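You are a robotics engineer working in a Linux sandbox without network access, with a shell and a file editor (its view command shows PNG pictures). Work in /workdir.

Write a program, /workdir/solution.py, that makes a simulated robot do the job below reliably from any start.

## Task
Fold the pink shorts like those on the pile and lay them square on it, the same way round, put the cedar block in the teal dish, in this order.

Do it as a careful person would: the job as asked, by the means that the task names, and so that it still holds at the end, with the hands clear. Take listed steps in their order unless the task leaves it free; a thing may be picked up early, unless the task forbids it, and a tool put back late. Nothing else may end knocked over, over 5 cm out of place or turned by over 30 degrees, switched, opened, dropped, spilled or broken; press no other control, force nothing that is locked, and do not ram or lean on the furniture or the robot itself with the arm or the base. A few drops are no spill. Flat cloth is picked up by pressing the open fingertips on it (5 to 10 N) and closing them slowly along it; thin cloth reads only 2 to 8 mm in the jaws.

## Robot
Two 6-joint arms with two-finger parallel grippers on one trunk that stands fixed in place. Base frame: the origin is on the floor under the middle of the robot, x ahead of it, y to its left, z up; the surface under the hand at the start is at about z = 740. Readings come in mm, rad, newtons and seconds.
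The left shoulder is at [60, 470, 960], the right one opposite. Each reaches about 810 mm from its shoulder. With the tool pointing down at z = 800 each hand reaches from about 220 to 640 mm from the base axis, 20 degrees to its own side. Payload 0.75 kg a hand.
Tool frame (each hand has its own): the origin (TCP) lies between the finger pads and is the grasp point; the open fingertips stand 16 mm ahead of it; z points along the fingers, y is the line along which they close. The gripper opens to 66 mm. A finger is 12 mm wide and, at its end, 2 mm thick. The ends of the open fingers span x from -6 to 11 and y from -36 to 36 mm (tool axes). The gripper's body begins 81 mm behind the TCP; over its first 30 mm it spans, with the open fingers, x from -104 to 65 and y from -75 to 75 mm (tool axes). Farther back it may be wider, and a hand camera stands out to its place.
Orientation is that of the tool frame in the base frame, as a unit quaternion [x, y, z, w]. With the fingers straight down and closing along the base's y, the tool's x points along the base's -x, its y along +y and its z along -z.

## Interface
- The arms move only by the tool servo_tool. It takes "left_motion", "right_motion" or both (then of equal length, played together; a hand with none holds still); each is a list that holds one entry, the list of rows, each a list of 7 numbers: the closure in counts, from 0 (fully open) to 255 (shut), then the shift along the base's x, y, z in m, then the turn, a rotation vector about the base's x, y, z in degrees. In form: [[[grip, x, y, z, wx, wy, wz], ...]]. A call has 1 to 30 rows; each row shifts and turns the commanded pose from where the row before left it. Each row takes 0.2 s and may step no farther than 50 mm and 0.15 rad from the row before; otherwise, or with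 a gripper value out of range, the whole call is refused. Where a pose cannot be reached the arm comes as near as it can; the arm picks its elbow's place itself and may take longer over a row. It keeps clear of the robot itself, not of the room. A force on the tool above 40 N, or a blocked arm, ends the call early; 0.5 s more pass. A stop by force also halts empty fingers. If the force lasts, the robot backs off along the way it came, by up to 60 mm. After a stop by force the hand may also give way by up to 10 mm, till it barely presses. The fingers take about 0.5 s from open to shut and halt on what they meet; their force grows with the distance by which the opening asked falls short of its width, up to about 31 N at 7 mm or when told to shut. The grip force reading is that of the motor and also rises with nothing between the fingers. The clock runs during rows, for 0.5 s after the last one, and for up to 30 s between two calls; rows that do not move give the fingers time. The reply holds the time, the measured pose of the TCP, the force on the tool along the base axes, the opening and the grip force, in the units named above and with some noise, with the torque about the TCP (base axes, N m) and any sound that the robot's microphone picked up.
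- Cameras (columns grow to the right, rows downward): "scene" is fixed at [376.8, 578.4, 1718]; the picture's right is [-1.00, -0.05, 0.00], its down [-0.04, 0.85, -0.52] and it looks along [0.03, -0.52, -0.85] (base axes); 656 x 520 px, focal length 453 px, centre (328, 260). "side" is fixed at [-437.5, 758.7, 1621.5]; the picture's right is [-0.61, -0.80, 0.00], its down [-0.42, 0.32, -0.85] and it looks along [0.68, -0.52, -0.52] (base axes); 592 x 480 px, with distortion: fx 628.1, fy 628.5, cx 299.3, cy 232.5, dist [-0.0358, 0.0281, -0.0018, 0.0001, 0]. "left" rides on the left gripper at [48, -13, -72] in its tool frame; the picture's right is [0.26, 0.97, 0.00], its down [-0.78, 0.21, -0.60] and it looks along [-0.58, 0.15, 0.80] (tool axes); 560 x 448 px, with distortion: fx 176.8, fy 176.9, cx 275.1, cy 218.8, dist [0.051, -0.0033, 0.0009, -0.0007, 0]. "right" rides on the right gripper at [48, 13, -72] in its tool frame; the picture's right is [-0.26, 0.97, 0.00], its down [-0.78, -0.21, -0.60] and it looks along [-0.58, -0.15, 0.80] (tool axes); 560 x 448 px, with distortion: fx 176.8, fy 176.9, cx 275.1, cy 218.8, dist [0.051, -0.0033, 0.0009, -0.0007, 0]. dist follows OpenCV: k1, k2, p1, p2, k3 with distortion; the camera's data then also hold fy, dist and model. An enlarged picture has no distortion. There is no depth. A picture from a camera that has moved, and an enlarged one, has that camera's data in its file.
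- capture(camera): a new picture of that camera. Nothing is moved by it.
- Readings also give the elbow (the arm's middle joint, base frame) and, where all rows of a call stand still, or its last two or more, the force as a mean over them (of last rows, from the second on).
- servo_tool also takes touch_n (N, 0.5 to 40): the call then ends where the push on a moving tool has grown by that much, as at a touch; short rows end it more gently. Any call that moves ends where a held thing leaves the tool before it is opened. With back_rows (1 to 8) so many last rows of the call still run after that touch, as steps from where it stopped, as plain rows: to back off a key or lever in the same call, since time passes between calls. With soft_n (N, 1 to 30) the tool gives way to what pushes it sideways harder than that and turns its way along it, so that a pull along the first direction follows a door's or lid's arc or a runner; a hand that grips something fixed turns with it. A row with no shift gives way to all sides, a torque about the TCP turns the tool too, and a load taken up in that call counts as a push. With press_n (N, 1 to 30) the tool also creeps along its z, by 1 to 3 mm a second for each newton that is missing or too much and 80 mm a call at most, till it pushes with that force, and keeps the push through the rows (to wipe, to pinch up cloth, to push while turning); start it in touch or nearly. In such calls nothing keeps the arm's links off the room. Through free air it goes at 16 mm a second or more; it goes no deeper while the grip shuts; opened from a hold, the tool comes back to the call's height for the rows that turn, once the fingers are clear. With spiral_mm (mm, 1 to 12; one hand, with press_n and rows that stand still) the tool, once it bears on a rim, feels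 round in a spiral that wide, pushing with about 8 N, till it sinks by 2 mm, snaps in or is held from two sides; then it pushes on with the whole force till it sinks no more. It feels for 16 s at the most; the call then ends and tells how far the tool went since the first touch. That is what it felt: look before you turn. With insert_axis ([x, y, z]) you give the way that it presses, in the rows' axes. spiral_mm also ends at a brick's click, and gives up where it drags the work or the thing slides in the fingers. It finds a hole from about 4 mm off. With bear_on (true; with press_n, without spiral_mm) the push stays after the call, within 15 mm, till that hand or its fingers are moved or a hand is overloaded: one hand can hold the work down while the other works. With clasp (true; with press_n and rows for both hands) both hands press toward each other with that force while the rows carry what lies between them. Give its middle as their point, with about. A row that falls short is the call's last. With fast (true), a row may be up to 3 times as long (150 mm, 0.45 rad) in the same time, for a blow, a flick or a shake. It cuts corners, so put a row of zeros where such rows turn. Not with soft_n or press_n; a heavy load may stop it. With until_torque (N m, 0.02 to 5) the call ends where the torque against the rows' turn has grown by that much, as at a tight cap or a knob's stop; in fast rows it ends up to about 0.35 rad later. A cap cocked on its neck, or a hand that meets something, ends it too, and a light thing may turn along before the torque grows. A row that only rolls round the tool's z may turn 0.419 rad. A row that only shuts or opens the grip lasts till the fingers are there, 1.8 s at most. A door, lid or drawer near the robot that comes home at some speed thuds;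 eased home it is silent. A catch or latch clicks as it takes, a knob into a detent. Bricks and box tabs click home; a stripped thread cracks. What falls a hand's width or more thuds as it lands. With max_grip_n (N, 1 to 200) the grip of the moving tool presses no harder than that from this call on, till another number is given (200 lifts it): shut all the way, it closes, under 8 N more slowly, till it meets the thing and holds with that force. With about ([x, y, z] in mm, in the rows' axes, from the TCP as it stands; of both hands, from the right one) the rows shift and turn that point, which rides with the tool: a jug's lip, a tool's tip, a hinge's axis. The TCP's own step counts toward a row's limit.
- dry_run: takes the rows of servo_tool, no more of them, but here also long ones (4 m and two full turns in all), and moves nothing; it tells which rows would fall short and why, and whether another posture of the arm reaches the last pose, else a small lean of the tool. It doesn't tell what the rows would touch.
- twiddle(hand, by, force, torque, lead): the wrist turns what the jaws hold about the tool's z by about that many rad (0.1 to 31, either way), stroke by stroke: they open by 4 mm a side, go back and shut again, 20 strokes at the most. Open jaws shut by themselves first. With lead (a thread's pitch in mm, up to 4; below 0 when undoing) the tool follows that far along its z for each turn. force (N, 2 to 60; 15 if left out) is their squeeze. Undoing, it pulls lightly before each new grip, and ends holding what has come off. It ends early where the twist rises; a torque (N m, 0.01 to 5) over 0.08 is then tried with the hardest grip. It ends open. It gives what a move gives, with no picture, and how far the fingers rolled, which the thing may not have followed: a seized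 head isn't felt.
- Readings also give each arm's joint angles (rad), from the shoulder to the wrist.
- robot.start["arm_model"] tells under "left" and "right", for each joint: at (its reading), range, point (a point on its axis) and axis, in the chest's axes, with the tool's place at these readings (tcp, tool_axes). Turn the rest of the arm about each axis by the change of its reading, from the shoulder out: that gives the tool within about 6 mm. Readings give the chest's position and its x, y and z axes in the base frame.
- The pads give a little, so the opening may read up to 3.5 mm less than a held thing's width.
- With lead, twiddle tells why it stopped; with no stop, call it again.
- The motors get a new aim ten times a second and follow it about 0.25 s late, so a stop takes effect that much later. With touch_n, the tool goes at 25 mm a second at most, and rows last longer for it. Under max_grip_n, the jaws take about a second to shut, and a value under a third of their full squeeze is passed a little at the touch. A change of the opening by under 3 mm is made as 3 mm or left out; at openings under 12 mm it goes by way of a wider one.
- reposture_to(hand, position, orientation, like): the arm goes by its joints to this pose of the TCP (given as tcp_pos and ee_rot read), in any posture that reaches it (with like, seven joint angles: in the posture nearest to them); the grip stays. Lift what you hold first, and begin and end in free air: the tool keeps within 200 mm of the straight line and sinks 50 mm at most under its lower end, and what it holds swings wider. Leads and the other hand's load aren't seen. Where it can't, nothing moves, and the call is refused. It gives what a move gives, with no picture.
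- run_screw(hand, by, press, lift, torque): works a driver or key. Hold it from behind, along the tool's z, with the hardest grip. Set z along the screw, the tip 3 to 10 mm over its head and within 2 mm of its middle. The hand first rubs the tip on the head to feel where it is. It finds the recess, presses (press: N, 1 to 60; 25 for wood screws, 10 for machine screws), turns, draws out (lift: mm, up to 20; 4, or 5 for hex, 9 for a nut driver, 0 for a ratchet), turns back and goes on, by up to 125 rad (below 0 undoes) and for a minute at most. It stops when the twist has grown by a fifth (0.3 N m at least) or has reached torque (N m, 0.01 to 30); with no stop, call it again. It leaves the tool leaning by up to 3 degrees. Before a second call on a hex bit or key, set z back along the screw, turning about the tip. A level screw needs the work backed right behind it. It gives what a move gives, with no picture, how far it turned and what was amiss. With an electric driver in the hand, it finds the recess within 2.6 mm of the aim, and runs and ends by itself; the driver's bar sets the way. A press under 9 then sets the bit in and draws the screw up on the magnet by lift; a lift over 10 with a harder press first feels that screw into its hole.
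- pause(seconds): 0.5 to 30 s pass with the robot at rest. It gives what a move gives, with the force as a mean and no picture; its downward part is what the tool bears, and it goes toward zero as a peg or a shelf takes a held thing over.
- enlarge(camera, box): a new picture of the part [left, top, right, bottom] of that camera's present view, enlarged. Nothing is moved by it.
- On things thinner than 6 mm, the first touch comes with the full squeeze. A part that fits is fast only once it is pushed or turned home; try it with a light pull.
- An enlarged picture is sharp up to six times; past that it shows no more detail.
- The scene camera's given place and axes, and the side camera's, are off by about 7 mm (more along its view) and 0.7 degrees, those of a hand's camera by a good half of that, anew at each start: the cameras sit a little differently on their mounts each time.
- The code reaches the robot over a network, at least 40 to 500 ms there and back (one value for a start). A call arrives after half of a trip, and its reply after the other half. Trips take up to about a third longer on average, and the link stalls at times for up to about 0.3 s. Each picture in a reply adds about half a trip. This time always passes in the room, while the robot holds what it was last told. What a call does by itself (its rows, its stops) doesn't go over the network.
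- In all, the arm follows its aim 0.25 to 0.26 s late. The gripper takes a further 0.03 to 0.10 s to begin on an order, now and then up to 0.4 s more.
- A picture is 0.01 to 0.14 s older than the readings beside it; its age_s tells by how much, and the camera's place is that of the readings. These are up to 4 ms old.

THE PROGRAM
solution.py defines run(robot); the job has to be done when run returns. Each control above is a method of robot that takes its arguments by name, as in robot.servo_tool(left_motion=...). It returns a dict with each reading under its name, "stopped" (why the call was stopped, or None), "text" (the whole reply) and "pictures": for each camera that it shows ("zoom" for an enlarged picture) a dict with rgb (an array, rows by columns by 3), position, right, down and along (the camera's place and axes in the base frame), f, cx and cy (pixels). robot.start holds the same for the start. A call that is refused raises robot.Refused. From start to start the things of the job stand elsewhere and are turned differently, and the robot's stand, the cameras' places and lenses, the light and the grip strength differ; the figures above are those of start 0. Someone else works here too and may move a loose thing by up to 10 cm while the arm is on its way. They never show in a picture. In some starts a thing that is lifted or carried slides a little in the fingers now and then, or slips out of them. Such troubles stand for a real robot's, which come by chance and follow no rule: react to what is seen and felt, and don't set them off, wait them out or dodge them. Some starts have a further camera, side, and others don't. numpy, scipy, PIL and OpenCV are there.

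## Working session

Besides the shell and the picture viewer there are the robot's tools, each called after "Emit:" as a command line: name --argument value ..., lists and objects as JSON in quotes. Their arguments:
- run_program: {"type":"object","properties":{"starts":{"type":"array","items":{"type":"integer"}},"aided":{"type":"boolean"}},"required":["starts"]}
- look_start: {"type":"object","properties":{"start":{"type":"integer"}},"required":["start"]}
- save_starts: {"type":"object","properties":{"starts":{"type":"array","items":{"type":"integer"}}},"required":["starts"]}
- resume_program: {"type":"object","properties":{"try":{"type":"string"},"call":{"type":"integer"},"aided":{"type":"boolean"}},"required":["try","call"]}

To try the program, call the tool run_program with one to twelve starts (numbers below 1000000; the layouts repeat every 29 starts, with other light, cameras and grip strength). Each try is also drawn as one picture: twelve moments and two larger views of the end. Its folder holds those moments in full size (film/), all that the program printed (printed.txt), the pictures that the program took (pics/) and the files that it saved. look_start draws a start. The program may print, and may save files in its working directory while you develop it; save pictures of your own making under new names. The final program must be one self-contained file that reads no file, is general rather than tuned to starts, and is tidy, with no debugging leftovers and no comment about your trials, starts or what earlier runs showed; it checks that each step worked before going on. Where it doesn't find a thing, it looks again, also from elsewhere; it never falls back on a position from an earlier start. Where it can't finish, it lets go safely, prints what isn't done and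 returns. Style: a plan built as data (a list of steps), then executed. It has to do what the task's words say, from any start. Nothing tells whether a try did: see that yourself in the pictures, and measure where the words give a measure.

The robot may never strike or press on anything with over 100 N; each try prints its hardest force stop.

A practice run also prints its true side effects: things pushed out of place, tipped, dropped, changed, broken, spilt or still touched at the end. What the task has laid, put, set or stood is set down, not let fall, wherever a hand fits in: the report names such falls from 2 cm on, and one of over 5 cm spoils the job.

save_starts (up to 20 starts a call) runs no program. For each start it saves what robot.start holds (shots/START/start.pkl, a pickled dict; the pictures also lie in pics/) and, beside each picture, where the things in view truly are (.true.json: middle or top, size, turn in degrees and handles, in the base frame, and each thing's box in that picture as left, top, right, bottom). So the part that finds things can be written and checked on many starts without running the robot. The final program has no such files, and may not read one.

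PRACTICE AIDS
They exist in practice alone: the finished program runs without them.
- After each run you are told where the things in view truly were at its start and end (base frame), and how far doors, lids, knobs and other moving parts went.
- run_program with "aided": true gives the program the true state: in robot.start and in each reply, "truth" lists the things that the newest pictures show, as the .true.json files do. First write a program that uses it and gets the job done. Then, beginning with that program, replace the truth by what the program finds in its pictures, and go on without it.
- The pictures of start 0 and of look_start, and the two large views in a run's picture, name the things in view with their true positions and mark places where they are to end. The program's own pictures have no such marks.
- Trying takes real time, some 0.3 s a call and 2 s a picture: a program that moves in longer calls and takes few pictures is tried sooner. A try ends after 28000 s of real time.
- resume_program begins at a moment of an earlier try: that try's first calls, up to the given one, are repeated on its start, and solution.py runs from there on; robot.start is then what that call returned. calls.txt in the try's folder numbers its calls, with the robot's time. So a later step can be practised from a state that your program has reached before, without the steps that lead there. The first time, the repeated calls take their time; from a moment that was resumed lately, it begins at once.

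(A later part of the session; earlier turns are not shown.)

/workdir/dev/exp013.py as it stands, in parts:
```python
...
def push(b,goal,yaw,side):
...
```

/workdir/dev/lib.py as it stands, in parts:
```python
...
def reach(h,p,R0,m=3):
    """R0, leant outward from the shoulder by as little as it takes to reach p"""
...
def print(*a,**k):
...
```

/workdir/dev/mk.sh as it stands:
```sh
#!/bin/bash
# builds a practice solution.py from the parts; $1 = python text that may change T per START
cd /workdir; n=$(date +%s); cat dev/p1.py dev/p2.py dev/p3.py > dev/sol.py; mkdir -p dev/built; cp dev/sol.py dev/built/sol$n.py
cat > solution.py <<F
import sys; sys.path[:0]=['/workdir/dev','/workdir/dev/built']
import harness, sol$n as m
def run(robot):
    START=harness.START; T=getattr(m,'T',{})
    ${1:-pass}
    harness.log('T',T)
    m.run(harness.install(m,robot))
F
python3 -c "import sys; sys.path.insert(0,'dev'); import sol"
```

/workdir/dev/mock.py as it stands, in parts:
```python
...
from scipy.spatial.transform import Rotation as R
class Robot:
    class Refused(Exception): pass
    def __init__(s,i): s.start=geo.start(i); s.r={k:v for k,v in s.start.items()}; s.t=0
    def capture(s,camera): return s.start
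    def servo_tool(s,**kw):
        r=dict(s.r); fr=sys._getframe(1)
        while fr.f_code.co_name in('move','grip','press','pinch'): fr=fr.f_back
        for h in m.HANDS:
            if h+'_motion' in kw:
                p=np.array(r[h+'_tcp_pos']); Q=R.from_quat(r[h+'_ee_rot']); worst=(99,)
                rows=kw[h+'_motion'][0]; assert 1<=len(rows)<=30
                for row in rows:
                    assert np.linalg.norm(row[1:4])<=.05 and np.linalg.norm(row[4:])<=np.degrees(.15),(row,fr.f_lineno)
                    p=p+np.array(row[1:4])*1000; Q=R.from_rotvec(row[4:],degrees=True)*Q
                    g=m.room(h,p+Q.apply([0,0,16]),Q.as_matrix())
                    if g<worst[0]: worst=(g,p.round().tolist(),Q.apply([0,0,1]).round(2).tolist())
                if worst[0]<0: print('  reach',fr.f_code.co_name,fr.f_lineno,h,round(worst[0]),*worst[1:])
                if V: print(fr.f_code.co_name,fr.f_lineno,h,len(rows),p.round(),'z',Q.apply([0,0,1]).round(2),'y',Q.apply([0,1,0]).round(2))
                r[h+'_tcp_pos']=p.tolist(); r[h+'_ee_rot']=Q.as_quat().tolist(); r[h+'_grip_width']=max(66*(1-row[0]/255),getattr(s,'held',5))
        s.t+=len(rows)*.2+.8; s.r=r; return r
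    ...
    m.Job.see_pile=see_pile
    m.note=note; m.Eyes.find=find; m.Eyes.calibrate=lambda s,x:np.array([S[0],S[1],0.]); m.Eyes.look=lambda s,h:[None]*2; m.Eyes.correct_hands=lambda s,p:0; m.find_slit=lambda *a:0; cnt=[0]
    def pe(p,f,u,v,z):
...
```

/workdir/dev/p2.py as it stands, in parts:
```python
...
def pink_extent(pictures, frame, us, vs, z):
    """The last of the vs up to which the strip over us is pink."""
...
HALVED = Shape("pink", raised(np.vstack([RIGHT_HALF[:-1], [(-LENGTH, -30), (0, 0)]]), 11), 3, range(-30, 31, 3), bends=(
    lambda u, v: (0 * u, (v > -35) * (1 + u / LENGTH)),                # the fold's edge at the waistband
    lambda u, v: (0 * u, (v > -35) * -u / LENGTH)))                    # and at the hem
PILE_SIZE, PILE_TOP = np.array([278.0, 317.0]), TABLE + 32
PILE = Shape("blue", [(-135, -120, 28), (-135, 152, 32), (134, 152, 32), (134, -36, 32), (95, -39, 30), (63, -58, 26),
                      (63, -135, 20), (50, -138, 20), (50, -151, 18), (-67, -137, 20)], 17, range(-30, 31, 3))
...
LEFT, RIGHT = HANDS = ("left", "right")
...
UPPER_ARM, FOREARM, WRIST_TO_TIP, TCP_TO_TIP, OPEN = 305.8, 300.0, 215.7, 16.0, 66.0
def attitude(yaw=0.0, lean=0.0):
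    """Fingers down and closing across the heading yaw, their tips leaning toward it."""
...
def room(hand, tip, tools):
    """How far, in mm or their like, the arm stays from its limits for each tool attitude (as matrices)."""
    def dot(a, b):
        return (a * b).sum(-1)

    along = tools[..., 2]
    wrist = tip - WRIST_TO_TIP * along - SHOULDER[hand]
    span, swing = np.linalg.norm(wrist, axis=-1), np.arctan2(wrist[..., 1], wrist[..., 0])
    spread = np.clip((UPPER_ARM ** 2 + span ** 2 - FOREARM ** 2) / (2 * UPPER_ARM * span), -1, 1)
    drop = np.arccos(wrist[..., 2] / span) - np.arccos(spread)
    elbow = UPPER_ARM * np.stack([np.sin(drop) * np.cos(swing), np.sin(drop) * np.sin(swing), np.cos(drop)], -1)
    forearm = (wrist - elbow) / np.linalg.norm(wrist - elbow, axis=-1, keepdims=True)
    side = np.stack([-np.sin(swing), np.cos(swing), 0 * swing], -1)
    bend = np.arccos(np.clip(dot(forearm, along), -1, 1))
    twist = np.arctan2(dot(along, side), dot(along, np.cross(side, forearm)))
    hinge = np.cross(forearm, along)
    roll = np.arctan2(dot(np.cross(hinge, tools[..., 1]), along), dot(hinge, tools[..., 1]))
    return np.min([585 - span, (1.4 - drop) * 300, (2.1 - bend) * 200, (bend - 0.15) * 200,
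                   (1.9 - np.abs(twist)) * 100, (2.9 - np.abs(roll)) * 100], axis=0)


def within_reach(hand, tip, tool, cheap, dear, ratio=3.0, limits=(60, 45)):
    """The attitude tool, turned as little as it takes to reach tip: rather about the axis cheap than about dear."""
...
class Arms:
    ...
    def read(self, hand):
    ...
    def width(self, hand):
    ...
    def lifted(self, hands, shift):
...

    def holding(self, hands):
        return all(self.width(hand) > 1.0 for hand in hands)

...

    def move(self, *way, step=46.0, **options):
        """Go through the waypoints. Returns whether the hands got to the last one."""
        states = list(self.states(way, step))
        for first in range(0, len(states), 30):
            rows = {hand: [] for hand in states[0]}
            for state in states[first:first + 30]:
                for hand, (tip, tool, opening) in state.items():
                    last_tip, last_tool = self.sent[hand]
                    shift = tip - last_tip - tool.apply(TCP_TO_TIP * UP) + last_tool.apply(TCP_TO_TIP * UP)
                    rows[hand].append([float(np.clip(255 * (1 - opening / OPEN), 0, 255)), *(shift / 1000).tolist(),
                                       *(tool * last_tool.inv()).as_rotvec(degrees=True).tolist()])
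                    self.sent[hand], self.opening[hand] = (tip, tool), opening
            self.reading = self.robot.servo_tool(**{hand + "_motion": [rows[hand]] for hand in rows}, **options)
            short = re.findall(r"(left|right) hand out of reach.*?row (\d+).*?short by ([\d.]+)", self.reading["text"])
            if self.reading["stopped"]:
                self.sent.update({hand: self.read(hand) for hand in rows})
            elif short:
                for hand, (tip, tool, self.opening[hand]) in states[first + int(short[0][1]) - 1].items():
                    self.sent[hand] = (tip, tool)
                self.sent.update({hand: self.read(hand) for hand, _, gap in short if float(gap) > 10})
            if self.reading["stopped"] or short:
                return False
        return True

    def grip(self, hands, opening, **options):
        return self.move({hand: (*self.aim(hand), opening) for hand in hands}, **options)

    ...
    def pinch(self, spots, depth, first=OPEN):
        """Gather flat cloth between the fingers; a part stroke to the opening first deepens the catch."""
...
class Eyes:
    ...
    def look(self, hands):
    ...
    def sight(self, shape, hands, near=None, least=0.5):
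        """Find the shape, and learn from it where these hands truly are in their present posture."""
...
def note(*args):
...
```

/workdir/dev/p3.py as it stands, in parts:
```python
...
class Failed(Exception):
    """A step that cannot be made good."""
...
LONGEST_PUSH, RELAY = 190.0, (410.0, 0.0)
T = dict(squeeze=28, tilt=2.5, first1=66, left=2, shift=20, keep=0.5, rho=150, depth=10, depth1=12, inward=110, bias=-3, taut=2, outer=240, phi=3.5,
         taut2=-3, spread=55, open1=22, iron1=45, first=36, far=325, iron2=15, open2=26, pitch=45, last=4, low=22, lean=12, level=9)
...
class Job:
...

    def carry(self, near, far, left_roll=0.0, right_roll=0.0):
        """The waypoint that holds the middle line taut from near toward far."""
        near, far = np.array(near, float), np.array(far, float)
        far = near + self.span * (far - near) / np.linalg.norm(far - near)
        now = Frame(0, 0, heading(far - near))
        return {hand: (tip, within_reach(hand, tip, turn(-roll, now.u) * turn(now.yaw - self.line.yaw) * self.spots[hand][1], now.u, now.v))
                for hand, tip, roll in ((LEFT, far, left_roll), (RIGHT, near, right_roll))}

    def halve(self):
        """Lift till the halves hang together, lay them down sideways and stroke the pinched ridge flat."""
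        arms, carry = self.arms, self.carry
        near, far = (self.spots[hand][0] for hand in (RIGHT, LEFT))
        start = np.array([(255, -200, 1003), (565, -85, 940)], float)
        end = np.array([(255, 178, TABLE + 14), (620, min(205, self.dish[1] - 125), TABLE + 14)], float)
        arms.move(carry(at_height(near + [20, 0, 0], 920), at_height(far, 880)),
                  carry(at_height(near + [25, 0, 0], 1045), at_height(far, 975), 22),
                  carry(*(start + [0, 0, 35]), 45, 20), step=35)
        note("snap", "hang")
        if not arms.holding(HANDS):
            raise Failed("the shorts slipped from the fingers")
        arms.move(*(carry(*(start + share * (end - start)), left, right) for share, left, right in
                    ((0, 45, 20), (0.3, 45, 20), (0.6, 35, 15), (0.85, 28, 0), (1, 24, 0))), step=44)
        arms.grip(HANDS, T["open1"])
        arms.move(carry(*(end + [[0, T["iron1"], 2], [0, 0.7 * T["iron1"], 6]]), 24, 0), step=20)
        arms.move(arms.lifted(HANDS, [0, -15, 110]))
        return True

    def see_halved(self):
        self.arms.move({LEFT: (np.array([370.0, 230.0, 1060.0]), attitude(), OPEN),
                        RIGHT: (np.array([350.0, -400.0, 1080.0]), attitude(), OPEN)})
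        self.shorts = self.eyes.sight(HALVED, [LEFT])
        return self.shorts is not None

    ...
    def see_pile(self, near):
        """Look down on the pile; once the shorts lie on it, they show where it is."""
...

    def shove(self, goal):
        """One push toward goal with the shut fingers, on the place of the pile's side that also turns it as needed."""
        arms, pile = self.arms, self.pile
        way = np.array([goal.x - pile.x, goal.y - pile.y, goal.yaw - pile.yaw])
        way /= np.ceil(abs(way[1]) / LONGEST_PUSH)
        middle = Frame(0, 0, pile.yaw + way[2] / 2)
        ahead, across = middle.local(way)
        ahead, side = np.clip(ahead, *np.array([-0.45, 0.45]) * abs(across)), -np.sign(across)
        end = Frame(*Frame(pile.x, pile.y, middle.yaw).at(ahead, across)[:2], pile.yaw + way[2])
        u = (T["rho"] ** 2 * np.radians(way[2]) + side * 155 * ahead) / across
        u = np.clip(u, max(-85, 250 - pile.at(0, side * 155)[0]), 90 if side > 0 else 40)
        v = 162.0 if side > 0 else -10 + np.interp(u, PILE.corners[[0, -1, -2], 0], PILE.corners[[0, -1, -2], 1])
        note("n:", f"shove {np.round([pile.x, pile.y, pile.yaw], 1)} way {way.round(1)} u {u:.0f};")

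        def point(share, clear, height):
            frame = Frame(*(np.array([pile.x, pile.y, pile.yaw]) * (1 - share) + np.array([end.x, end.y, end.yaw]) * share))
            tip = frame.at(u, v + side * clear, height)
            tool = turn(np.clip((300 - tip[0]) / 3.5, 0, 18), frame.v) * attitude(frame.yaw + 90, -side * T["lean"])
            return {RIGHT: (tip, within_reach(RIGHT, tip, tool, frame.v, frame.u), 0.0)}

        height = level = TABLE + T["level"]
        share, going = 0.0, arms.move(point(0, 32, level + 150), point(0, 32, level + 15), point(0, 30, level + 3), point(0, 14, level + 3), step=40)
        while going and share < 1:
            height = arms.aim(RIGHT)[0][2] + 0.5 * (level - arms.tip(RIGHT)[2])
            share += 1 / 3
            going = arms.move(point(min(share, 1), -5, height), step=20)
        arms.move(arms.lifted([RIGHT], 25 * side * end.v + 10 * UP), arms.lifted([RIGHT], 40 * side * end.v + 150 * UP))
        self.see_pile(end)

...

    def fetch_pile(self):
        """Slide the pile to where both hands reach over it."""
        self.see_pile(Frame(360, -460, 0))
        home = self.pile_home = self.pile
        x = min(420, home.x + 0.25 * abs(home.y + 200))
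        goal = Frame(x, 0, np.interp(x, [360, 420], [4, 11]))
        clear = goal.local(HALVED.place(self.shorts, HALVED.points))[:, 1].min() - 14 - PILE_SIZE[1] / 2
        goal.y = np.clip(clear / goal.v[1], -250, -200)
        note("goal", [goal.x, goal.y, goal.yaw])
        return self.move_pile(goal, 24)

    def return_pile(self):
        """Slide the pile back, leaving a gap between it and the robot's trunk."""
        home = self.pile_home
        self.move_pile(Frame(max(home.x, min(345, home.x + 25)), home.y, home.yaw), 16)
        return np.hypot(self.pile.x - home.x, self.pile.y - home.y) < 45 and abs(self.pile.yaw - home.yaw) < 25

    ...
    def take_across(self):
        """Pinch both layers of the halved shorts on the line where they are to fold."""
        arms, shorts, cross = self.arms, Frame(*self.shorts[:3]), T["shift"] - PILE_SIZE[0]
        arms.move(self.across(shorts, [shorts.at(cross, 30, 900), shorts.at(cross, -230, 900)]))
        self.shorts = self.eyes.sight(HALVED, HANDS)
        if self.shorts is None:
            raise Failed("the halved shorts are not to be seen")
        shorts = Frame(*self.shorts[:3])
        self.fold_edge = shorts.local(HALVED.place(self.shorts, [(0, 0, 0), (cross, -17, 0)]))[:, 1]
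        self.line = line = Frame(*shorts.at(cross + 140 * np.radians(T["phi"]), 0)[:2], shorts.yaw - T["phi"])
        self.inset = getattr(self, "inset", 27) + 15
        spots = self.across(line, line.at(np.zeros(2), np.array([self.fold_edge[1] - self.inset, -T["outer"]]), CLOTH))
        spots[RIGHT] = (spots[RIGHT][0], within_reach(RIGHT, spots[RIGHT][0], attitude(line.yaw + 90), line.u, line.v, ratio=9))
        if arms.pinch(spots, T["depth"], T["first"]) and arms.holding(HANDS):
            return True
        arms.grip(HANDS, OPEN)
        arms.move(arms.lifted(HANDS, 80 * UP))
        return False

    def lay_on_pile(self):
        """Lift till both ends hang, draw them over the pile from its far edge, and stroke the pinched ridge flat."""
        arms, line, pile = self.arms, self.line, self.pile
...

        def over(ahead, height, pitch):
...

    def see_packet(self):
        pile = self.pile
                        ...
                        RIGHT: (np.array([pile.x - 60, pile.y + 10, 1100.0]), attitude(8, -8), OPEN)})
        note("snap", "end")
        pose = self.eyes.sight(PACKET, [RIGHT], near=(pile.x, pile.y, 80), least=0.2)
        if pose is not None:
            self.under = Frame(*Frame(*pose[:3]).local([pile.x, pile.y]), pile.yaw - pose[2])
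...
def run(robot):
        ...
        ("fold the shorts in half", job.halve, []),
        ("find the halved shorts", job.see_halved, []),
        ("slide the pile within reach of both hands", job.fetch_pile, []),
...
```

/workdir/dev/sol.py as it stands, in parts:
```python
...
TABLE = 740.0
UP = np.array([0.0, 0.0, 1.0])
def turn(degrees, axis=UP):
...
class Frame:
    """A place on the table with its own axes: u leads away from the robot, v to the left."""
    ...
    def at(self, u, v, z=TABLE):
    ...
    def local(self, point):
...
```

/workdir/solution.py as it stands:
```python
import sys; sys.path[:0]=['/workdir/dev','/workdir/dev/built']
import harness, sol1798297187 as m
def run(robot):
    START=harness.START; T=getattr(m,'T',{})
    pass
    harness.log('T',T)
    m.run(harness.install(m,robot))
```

```bash
cd /workdir; cp dev/p3.py dev/p3_023.py; cp dev/p2.py dev/p2_023.py; python3 - <<'E'
import re
s=open('dev/p3.py').read()
def rep(a,b,c=1):
    global s
    assert s.count(a)>=1,a
    s=s.replace(a,b) if c==0 else s.replace(a,b,c)
rep('far=325','far=300'); rep('level=9','level=6, unlean=20, reserve=36, drag=8'); rep('keep=0.5','keep=0.0')
rep('''    def carry(self, near, far, left_roll=0.0, right_roll=0.0):''','''    def carry(self, near, far, left_roll=0.0, right_roll=0.0, left_pitch=0.0):''')
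rep('''        return {hand: (tip, within_reach(hand, tip, turn(-roll, now.u) * turn(now.yaw - self.line.yaw) * self.spots[hand][1], now.u, now.v))
                for hand, tip, roll in ((LEFT, far, left_roll), (RIGHT, near, right_roll))}''',
'''        turns = {LEFT: turn(-left_roll, now.u) * turn(left_pitch, now.v), RIGHT: turn(-right_roll, now.u)}
        return {hand: (tip, within_reach(hand, tip, turns[hand] * turn(now.yaw - self.line.yaw) * self.spots[hand][1], now.u, now.v))
                for hand, tip in ((LEFT, far), (RIGHT, near))}''')
rep('''        arms.move(*(carry(*(start + share * (end - start)), left, right) for share, left, right in
                    ((0, 45, 20), (0.3, 45, 20), (0.6, 35, 15), (0.85, 28, 0), (1, 24, 0))), step=44)''',
'''        U = T["unlean"]
        arms.move(*(carry(*(start + share * (end - start)), *turns) for share, *turns in
                    ((0, 45, 20, 0), (0.3, 45, 20, 0), (0.6, 35, 15, 0.4 * U), (0.85, 28, 0, 0.8 * U), (1, 24, 0, U))), step=44)''')
rep('''0.7 * T["iron1"], 6]]), 24, 0), step=20)''','''0.7 * T["iron1"], 6]]), 24, 0, U), step=20)''')
a=s.index('    def shove(self, goal):'); b=s.index('    def fetch_pile')
s=s[:a]+'''    def push(self, end, contact, outward):
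        """Push the pile to the frame end with the shut fingers, low on the place contact of the side that faces outward."""
        arms, pile = self.arms, self.pile
        normal = turn(outward).apply([1.0, 0.0, 0.0])[:2]

        def point(share, clear, height):
            frame = Frame(*(np.array([pile.x, pile.y, pile.yaw]) * (1 - share) + np.array([end.x, end.y, end.yaw]) * share))
            tip = frame.at(*(contact + clear * normal), height)
            tool = attitude(frame.yaw + abs(outward), T["lean"] if outward < 0 else -T["lean"])
            tool = turn(np.clip((300 - tip[0]) / 3.5, 0, 18), frame.v) * tool
            return {RIGHT: (tip, within_reach(RIGHT, tip, tool, frame.v, frame.u), 0.0)}

        level = TABLE + T["level"]
        height = level + (6 if outward > 0 else -3)
        going = arms.move(point(0, 34, height + 150), point(0, 34, height + 15), point(0, 32, height), point(0, 14, height), step=40)
        for share in (1 / 3, 2 / 3, 1):
            height = np.clip(height + 0.6 * (level - arms.tip(RIGHT)[2]), level - 10, level + 15)
            going = going and arms.move(point(share, -5, height), step=20)
        away = turn(end.yaw + outward).apply([1.0, 0.0, 0.0])
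        arms.move(arms.lifted([RIGHT], 25 * away + 10 * UP), arms.lifted([RIGHT], 40 * away + 150 * UP))
        self.see_pile(end)

    def push_aside(self, goal):
        """One push toward goal, on the place of the pile's side that also turns it as needed."""
        pile = self.pile
        way = np.array([goal.x - pile.x, goal.y - pile.y, goal.yaw - pile.yaw])
        way /= np.ceil(abs(way[1]) / LONGEST_PUSH)
        middle = Frame(0, 0, pile.yaw + way[2] / 2)
        ahead, across = middle.local(way)
        ahead, side = np.clip(ahead, *np.array([-0.45, 0.45]) * abs(across)), -np.sign(across)
        end = Frame(*Frame(pile.x, pile.y, middle.yaw).at(ahead, across)[:2], pile.yaw + way[2])
        u = (T["rho"] ** 2 * np.radians(way[2]) + side * 155 * ahead) / across
        u = np.clip(u, max(-85, 250 - pile.at(0, side * 155)[0]), 90 if side > 0 else 40)
        v = 162.0 if side > 0 else -10 + np.interp(u, PILE.corners[[0, -1, -2], 0], PILE.corners[[0, -1, -2], 1])
        note("n:", f"shove {np.round([pile.x, pile.y, pile.yaw], 1)} way {way.round(1)} u {u:.0f};")
        self.push(end, np.array([u, v]), 90 * side)

    def move_pile(self, goal, tolerance):
        for _ in range(6):
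            pile = self.pile
            if abs(goal.y - pile.y) > tolerance:
                self.push_aside(goal)
            elif pile.x - goal.x > tolerance:
                note("n:", f"back {pile.x - goal.x:.0f};")
                self.push(Frame(*pile.at(goal.x - pile.x, 0)[:2], pile.yaw), np.array([142.0, 12.0]), 0)
            else:
                return True
        return False

'''+s[b:]
rep('min(345, home.x + 25)), home.y, home.yaw), 16)','min(335, home.x + 16)), home.y, home.yaw), 16)')
rep('if arms.pinch(spots, T["depth"], T["first"]) and arms.holding(HANDS):','if arms.pinch(spots, T["depth"], T["first"]) and arms.holding(HANDS, 4.5):')
a=s.index('    def lay_on_pile(self):'); b=s.index('    def see_packet')
s=s[:a]+'''    def packet_offset(self, frame):
        """The shift along u and v and the turn by which the far half of the folded shorts lies off this frame."""
        scene = self.eyes.look(())[:1]
        strip, steps = np.arange(-15, 16, 5), np.arange(0.0, 220.0)
        across = Frame(frame.x, frame.y, frame.yaw - 90)
        left_height = 4 if frame.local(scene[0].place)[1] > 0 else 24
        rows = [(0, 0.5, -60, 0), (0, 0, 40, 0)]      # the near edge is taken to be about where the hands are
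        for u, v, height in ((20, 152, left_height), (65, 152, left_height), (110, 152, left_height), (-20, -149, 6), (25, -153, 6)):
            rows.append((0, 1, u, pink_extent(scene, frame, u + strip, np.sign(v) * steps, PILE_TOP + height) - v))
        for u, v, height in ((136, 115, 18), (136, 55, 18), (136, 0, 18), (71, -95, 6)):
            rows.append((1, 0, -v, pink_extent(scene, across, strip - v, steps, PILE_TOP + height) - u))
        rows = np.array(rows, float)
        u, v, angle = least_squares(lambda guess: rows[:, :3] @ guess - rows[:, 3], np.zeros(3), loss="soft_l1", f_scale=8).x
        note("n:", f"off {rows[2:, 3].astype(int)} {u:.0f} {v:.0f} {np.degrees(angle):.1f};")
        return np.clip([u, v, np.degrees(angle)], [-25, -20, -6], [25, 20, 6])

    def lay_on_pile(self):
        """Lift till both ends hang, draw them over the pile from its far edge, and stroke the pinched ridge flat."""
        arms, line, pile = self.arms, self.line, self.pile
        ridge = 29 + (OPEN - T["first"]) / 2
        taken = np.array([line.local(arms.tip(hand))[1] for hand in HANDS]) + np.array([0.5, -0.5]) * T["taut2"]
        left_edge = (PILE_SIZE[1] - self.fold_edge.max()) / 2 + T['left']
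        steer = np.zeros(3)

        def over(ahead, height, pitch):
            frame = Frame(*pile.at(*steer[:2])[:2], pile.yaw + steer[2])
            return self.across(frame, frame.at(np.full(2, ahead - PILE_SIZE[0] / 2), left_edge + taken, PILE_TOP + height), pitch)

        arms.move(self.across(line, line.at(np.zeros(2), taken, 800)), step=25)
        note("snap", "test2")
        arms.move(self.across(line, line.at(np.zeros(2), taken, 1090 - ridge), 25), step=35)
        arms.offset.update(self.over_pile)
        far, pitch, hang, last = T["far"], T["pitch"], PILE_SIZE[0] - T["shift"] + 6 - ridge, ridge + T["last"]
        arms.move(over(far - 25, hang + 55, pitch), over(far, hang + 20, pitch), step=35)
        note("snap", "hang2")
        if not arms.holding(HANDS):
            raise Failed("the shorts slipped from the fingers")
        reserve = T["reserve"]
        arms.move(over(far - 5, hang - 20, pitch), over(0.5 * (far + last + reserve), 0.5 * hang, pitch * 0.8),
                  over(last + reserve + 20, T["low"] + 12, 15), over(last + reserve, T["low"], 10), step=30)
        for now, then in ((reserve, reserve / 2), (reserve / 2, 0)):
            offset = self.packet_offset(Frame(*pile.at(now + T["drag"], 0)[:2], pile.yaw))
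            offset[0] = max(offset[0], then - now)
            steer[:] = np.clip(steer - offset, [-22, -25, -8], [22, 25, 8])
            arms.move(over(last + then, T["low"], 10), step=12)
        self.packet_offset(Frame(*pile.at(T["drag"], 0)[:2], pile.yaw))
        note("snap", "laid2")
        arms.grip(HANDS, T["open2"])
        arms.move(over(last - ridge - T["iron2"], T["low"] + 2, -10), step=20)
        arms.move({**arms.lifted([LEFT], [0, 55, 75]), **arms.lifted([RIGHT], 100 * UP)})
        return True

'''+s[b:]
rep('''        note("snap", "end")
''','''        note("snap", "end")
        self.packet_offset(pile)
''')
open('dev/p3.py','w').write(s)
s=open('dev/p2.py').read()
rep('''    def holding(self, hands):
        return all(self.width(hand) > 1.0 for hand in hands)''','''    def holding(self, hands, least=1.0):
        return all(self.width(hand) > least for hand in hands)''')
rep("(1.9 - np.abs(twist)) * 100","(1.9 - np.abs(twist)) * 100")
open('dev/p2.py','w').write(s)
s=open('dev/mock.py').read()
rep("m.note=note;","m.note=note; m.Job.packet_offset=lambda *a:np.zeros(3);")
rep("if V: print(fr","if V: print(round(worst[0]),fr")
open('dev/mock.py','w').write(s)
E
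dev/mk.sh; python3 dev/mock.py v 10 | grep halve | cut -c1-120; python3 dev/mock.py 33 3 7 28 37 26 10 19 23 0 5 21 | cut -c1-120
```

```text
9 halve 644 left 16 [581. -67. 973.] z [ 0.87 -0.42 -0.28] y [ 0.07  0.64 -0.77]
9 halve 644 right 16 [ 255. -195. 1053.] z [ 0.01 -0.31 -0.95] y [-0.33  0.89 -0.3 ]
  reach halve 651 left -1 [601.0, 58.0, 863.0] [0.72, -0.42, -0.55]
-1 halve 651 left 15 [616. 214. 766.] z [ 0.42 -0.52 -0.75] y [ 0.2   0.85 -0.48]
9 halve 651 right 15 [256. 170. 767.] z [-0.09  0.53 -0.84] y [-0.09  0.84  0.54]
57 halve 653 left 1 [616. 214. 766.] z [ 0.42 -0.52 -0.75] y [ 0.2   0.85 -0.48]
9 halve 653 right 1 [256. 170. 767.] z [-0.09  0.53 -0.84] y [-0.09  0.84  0.54]
61 halve 654 left 3 [617. 245. 772.] z [ 0.4  -0.53 -0.75] y [ 0.24  0.85 -0.48]
9 halve 654 right 3 [256. 211. 767.] z [-0.07  0.74 -0.67] y [-0.08  0.66  0.75]
77 halve 655 left 3 [617. 230. 882.] z [ 0.4  -0.53 -0.75] y [ 0.24  0.85 -0.48]
16 halve 655 right 3 [256. 196. 877.] z [-0.07  0.74 -0.67] y [-0.08  0.66  0.75]
82 see_halved 659 left 15 [ 370.  230. 1076.] z [ 0. -0. -1.] y [-0.  1. -0.]
49 see_halved 659 right 15 [ 350. -400. 1096.] z [-0.  0. -1.] y [-0.  1.  0.]
  reach halve 651 left -1 [601.0, 58.0, 863.0] [0.72, -0.42, -0.55]
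  drawn [ 651. -271.  -57.] [ 591. -291.  -57.]
start 33 time 203
start 3 time 190
  reach halve 651 left -1 [601.0, 58.0, 863.0] [0.72, -0.42, -0.55]
start 7 time 214
start 28 time 213
start 37 time 216
  reach halve 651 left -1 [601.0, 58.0, 863.0] [0.72, -0.42, -0.55]
start 26 time 217
  reach halve 651 left -1 [601.0, 58.0, 863.0] [0.72, -0.42, -0.55]
start 10 time 218
  reach halve 651 left -2 [605.0, 73.0, 850.0] [0.68, -0.42, -0.61]
start 19 time 218
start 23 time 218
start 0 time 189
start 5 time 189
  drawn [ 719. -252.  -98.] [ 615. -287.  -98.]
start 21 time 230
```

```bash
cd /workdir; python3 - <<'E'
s=open('dev/mock.py').read()
s=s.replace("                    if g<worst[0]","""                    if os.environ.get('J')==fr.f_code.co_name+h: print('   ',p.round(),Q.apply([0,0,1]).round(2),joints(h,p+Q.apply([0,0,16]),Q.as_matrix()))
                    if g<worst[0]""")
s=s.replace("class Robot:","""import os,inspect
src=inspect.getsource(m.room); src=src[:src.index('    return np.min')].replace('def room','def joints')+'    return np.round([span,drop,bend,twist,roll],2).tolist()'
ns=dict(vars(m)); exec(src,ns); joints=ns['joints']
class Robot:""")
open('dev/mock.py','w').write(s)
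E
J=halveleft python3 dev/mock.py 10 | cut -c1-120 | head -36
```

```text
    [646.  87. 808.] [ 0.68 -0.15 -0.71] [571.39, 1.25, 0.57, 0.59, -0.88]
    [649.  87. 835.] [ 0.68 -0.17 -0.71] [571.41, 1.21, 0.58, 0.54, -0.83]
    [652.  86. 862.] [ 0.69 -0.19 -0.7 ] [572.62, 1.17, 0.61, 0.48, -0.78]
    [655.  86. 889.] [ 0.69 -0.21 -0.69] [575.0, 1.14, 0.64, 0.42, -0.74]
    [654.  87. 912.] [ 0.69 -0.26 -0.67] [570.73, 1.08, 0.6, 0.36, -0.72]
    [654.  88. 935.] [ 0.7  -0.3  -0.65] [567.33, 1.03, 0.56, 0.3, -0.7]
    [654.  88. 958.] [ 0.7  -0.35 -0.62] [564.75, 0.99, 0.53, 0.22, -0.67]
    [654.  89. 981.] [ 0.71 -0.39 -0.59] [562.96, 0.95, 0.51, 0.14, -0.64]
    [645.  70. 980.] [ 0.73 -0.4  -0.56] [559.36, 0.94, 0.44, 0.24, -0.81]
    [636.  50. 979.] [ 0.75 -0.42 -0.52] [557.04, 0.95, 0.39, 0.37, -1.02]
    [627.  31. 978.] [ 0.77 -0.42 -0.48] [556.13, 0.96, 0.35, 0.55, -1.26]
    [618.  11. 977.] [ 0.79 -0.43 -0.44] [556.73, 0.98, 0.33, 0.76, -1.54]
    [608.  -8. 976.] [ 0.81 -0.43 -0.4 ] [558.95, 1.01, 0.34, 0.96, -1.81]
    [599. -28. 975.] [ 0.83 -0.43 -0.36] [562.86, 1.04, 0.37, 1.14, -2.05]
    [590. -47. 974.] [ 0.85 -0.43 -0.32] [568.52, 1.09, 0.41, 1.27, -2.24]
    [581. -67. 973.] [ 0.87 -0.42 -0.28] [575.97, 1.14, 0.46, 1.34, -2.38]
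    [581. -67. 939.] [ 0.86 -0.41 -0.3 ] [575.26, 1.19, 0.46, 1.4, -2.43]
    [585. -46. 926.] [ 0.85 -0.42 -0.33] [561.36, 1.13, 0.41, 1.5, -2.5]
    [588. -26. 913.] [ 0.83 -0.42 -0.36] [548.48, 1.09, 0.36, 1.59, -2.57]
    [592.  -5. 900.] [ 0.82 -0.42 -0.39] [536.66, 1.06, 0.31, 1.69, -2.63]
    [595.  16. 887.] [ 0.81 -0.42 -0.41] [525.92, 1.04, 0.27, 1.8, -2.69]
    [598.  37. 875.] [ 0.76 -0.43 -0.48] [519.54, 1.01, 0.2, 1.61, -2.44]
    [601.  58. 863.] [ 0.72 -0.42 -0.55] [515.67, 1.0, 0.15, 1.17, -1.94]
    [604.  78. 850.] [ 0.67 -0.41 -0.62] [514.16, 0.99, 0.15, 0.55, -1.25]
    [607.  99. 838.] [ 0.62 -0.39 -0.68] [514.86, 1.0, 0.21, 0.15, -0.78]
    [609. 123. 823.] [ 0.58 -0.44 -0.68] [504.3, 0.99, 0.17, -0.46, -0.14]
    [611. 147. 808.] [ 0.55 -0.49 -0.68] [496.99, 1.0, 0.22, -1.01, 0.45]
    [614. 171. 793.] [ 0.5  -0.53 -0.68] [493.06, 1.02, 0.31, -1.26, 0.74]
    [614. 185. 784.] [ 0.48 -0.53 -0.7 ] [494.33, 1.03, 0.35, -1.18, 0.71]
    [615. 199. 775.] [ 0.45 -0.52 -0.72] [496.26, 1.05, 0.39, -1.11, 0.68]
    [616. 214. 766.] [ 0.42 -0.52 -0.75] [498.83, 1.06, 0.43, -1.05, 0.66]
  reach halve 651 left -1 [601.0, 58.0, 863.0] [0.72, -0.42, -0.55]
    [616. 214. 766.] [ 0.42 -0.52 -0.75] [498.83, 1.06, 0.43, -1.05, 0.66]
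    [617. 224. 768.] [ 0.41 -0.52 -0.75] [496.77, 1.06, 0.46, -1.06, 0.69]
    [617. 235. 770.] [ 0.41 -0.53 -0.75] [495.01, 1.05, 0.48, -1.06, 0.72]
    [617. 245. 772.] [ 0.4  -0.53 -0.75] [493.54, 1.04, 0.5, -1.07, 0.75]
```

```bash
cd /workdir; python3 - <<'E'
s=open('dev/p3.py').read()
s=s.replace('((0, 45, 20, 0), (0.3, 45, 20, 0), (0.6, 35, 15, 0.4 * U), (0.85, 28, 0, 0.8 * U), (1, 24, 0, U))','((0, 45, 20, 0), (0.3, 38, 20, 0.5 * U), (0.6, 28, 15, 0.9 * U), (0.85, 22, 0, U), (1, 20, 0, U))')
s=s.replace('6]]), 24, 0, U)','6]]), 20, 0, U)').replace('unlean=20','unlean=22')
open('dev/p3.py','w').write(s)
E
dev/mk.sh; J=halveleft python3 dev/mock.py 10 | cut -c1-120 | sed -n 17,36p;  python3 dev/mock.py 33 3 7 37 19 0 21 | cut -c1-120
```

```text
    [581. -67. 939.] [ 0.86 -0.41 -0.3 ] [575.26, 1.19, 0.46, 1.4, -2.43]
    [585. -46. 926.] [ 0.82 -0.44 -0.37] [561.84, 1.12, 0.36, 1.35, -2.35]
    [589. -25. 914.] [ 0.77 -0.46 -0.43] [551.34, 1.07, 0.28, 1.19, -2.16]
    [593.  -4. 902.] [ 0.72 -0.48 -0.5 ] [543.81, 1.04, 0.21, 0.86, -1.78]
    [598.  17. 890.] [ 0.67 -0.49 -0.56] [539.2, 1.03, 0.2, 0.36, -1.22]
    [600.  38. 877.] [ 0.63 -0.5  -0.6 ] [532.84, 1.01, 0.21, -0.02, -0.81]
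    [603.  59. 864.] [ 0.58 -0.51 -0.63] [528.41, 1.01, 0.24, -0.32, -0.46]
    [606.  80. 851.] [ 0.53 -0.52 -0.67] [525.9, 1.01, 0.3, -0.5, -0.23]
    [609. 101. 838.] [ 0.48 -0.52 -0.7 ] [525.26, 1.02, 0.37, -0.6, -0.08]
    [611. 124. 824.] [ 0.46 -0.51 -0.73] [520.92, 1.02, 0.4, -0.65, 0.03]
    [613. 147. 809.] [ 0.43 -0.5  -0.75] [517.85, 1.03, 0.43, -0.68, 0.13]
    [615. 170. 794.] [ 0.4  -0.48 -0.78] [516.03, 1.05, 0.46, -0.7, 0.21]
    [616. 184. 785.] [ 0.4  -0.48 -0.78] [513.0, 1.05, 0.46, -0.73, 0.28]
    [616. 199. 776.] [ 0.39 -0.48 -0.79] [510.44, 1.06, 0.47, -0.76, 0.35]
    [617. 213. 767.] [ 0.38 -0.47 -0.79] [508.35, 1.07, 0.47, -0.79, 0.41]
    [617. 213. 767.] [ 0.38 -0.47 -0.79] [508.35, 1.07, 0.47, -0.79, 0.41]
    [617. 223. 769.] [ 0.38 -0.48 -0.79] [506.08, 1.06, 0.49, -0.81, 0.46]
    [618. 234. 771.] [ 0.37 -0.48 -0.79] [504.09, 1.05, 0.51, -0.83, 0.5]
    [618. 244. 773.] [ 0.37 -0.49 -0.79] [502.38, 1.04, 0.53, -0.84, 0.54]
    [618. 239. 809.] [ 0.37 -0.49 -0.79] [502.92, 0.97, 0.58, -0.75, 0.43]
  drawn [ 651. -271.  -57.] [ 591. -291.  -57.]
start 33 time 203
start 3 time 190
start 7 time 214
start 37 time 216
start 19 time 218
start 0 time 189
  drawn [ 719. -252.  -98.] [ 615. -287.  -98.]
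start 21 time 230
```

```bash
cd /workdir; python3 - <<'E'
s=open('dev/p2.py').read()
a=s.index('    def move(self, *way'); b=s.index('    def grip(self')
s=s[:a]+'''    def rows(self, states):
        """The arguments of servo_tool that lead through these states."""
        rows = {hand: [] for hand in states[0]}
        for state in states:
            for hand, (tip, tool, opening) in state.items():
                last_tip, last_tool = self.sent[hand]
                shift = tip - last_tip - tool.apply(TCP_TO_TIP * UP) + last_tool.apply(TCP_TO_TIP * UP)
                rows[hand].append([float(np.clip(255 * (1 - opening / OPEN), 0, 255)), *(shift / 1000).tolist(),
                                   *(tool * last_tool.inv()).as_rotvec(degrees=True).tolist()])
                self.sent[hand] = (tip, tool)
        return {hand + "_motion": [rows[hand]] for hand in rows}

    def move(self, *way, step=46.0, **options):
        """Go through the waypoints. Returns whether the hands got to the last one."""
        states = list(self.states(way, step))
        while states:
            self.reading = self.robot.servo_tool(**self.rows(states[:30]), **options)
            short = re.findall(r"(left|right) hand out of reach.*?row (\\d+).*?short by ([\\d.]+)", self.reading["text"])
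            done = int(short[0][1]) if short else min(30, len(states))
            for hand, (tip, tool, opening) in states[done - 1].items():
                self.sent[hand], self.opening[hand] = (tip, tool), opening
            stuck = states[0] if self.reading["stopped"] else [hand for hand, _, gap in short if float(gap) > 12]
            if stuck:
                self.sent.update({hand: self.read(hand) for hand in stuck})
                return False
            states = states[done:]
        return True

    def untwist(self):
        """Bring both arms back into the posture in which they started."""
        start = self.robot.start
        for hand in HANDS:
            self.reading = self.robot.reposture_to(hand=hand, position=start[hand + "_tcp_pos"], orientation=start[hand + "_ee_rot"],
                                                   like=start[hand + "_joint angles"])
            self.sent[hand] = self.read(hand)

'''+s[b:]
open('dev/p2.py','w').write(s)
s=open('dev/p3.py').read()
def rep(a,b):
    global s
    assert s.count(a)==1,a
    s=s.replace(a,b)
rep('''        self.arms.move({LEFT: (np.array([370.0, 230.0, 1060.0]), attitude(), OPEN),
                        RIGHT: (np.array([350.0, -400.0, 1080.0]), attitude(), OPEN)})
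        self.shorts = self.eyes.sight(HALVED, [LEFT])
        return self.shorts is not None''','''        if not self.arms.move({LEFT: (np.array([370.0, 230.0, 1060.0]), attitude(), OPEN),
                               RIGHT: (np.array([350.0, -400.0, 1080.0]), attitude(), OPEN)}) or T.pop("untwist", 0):
            return False
        self.shorts = self.eyes.sight(HALVED, [LEFT])
        return self.shorts is not None''')
rep('job.see_halved, [])','job.see_halved, [job.arms.untwist])')
open('dev/p3.py','w').write(s)
E
dev/mk.sh "T.update(untwist=START==33)"; python3 dev/mock.py 3 | cut -c1-120
```

```text
start 3 time 190
```

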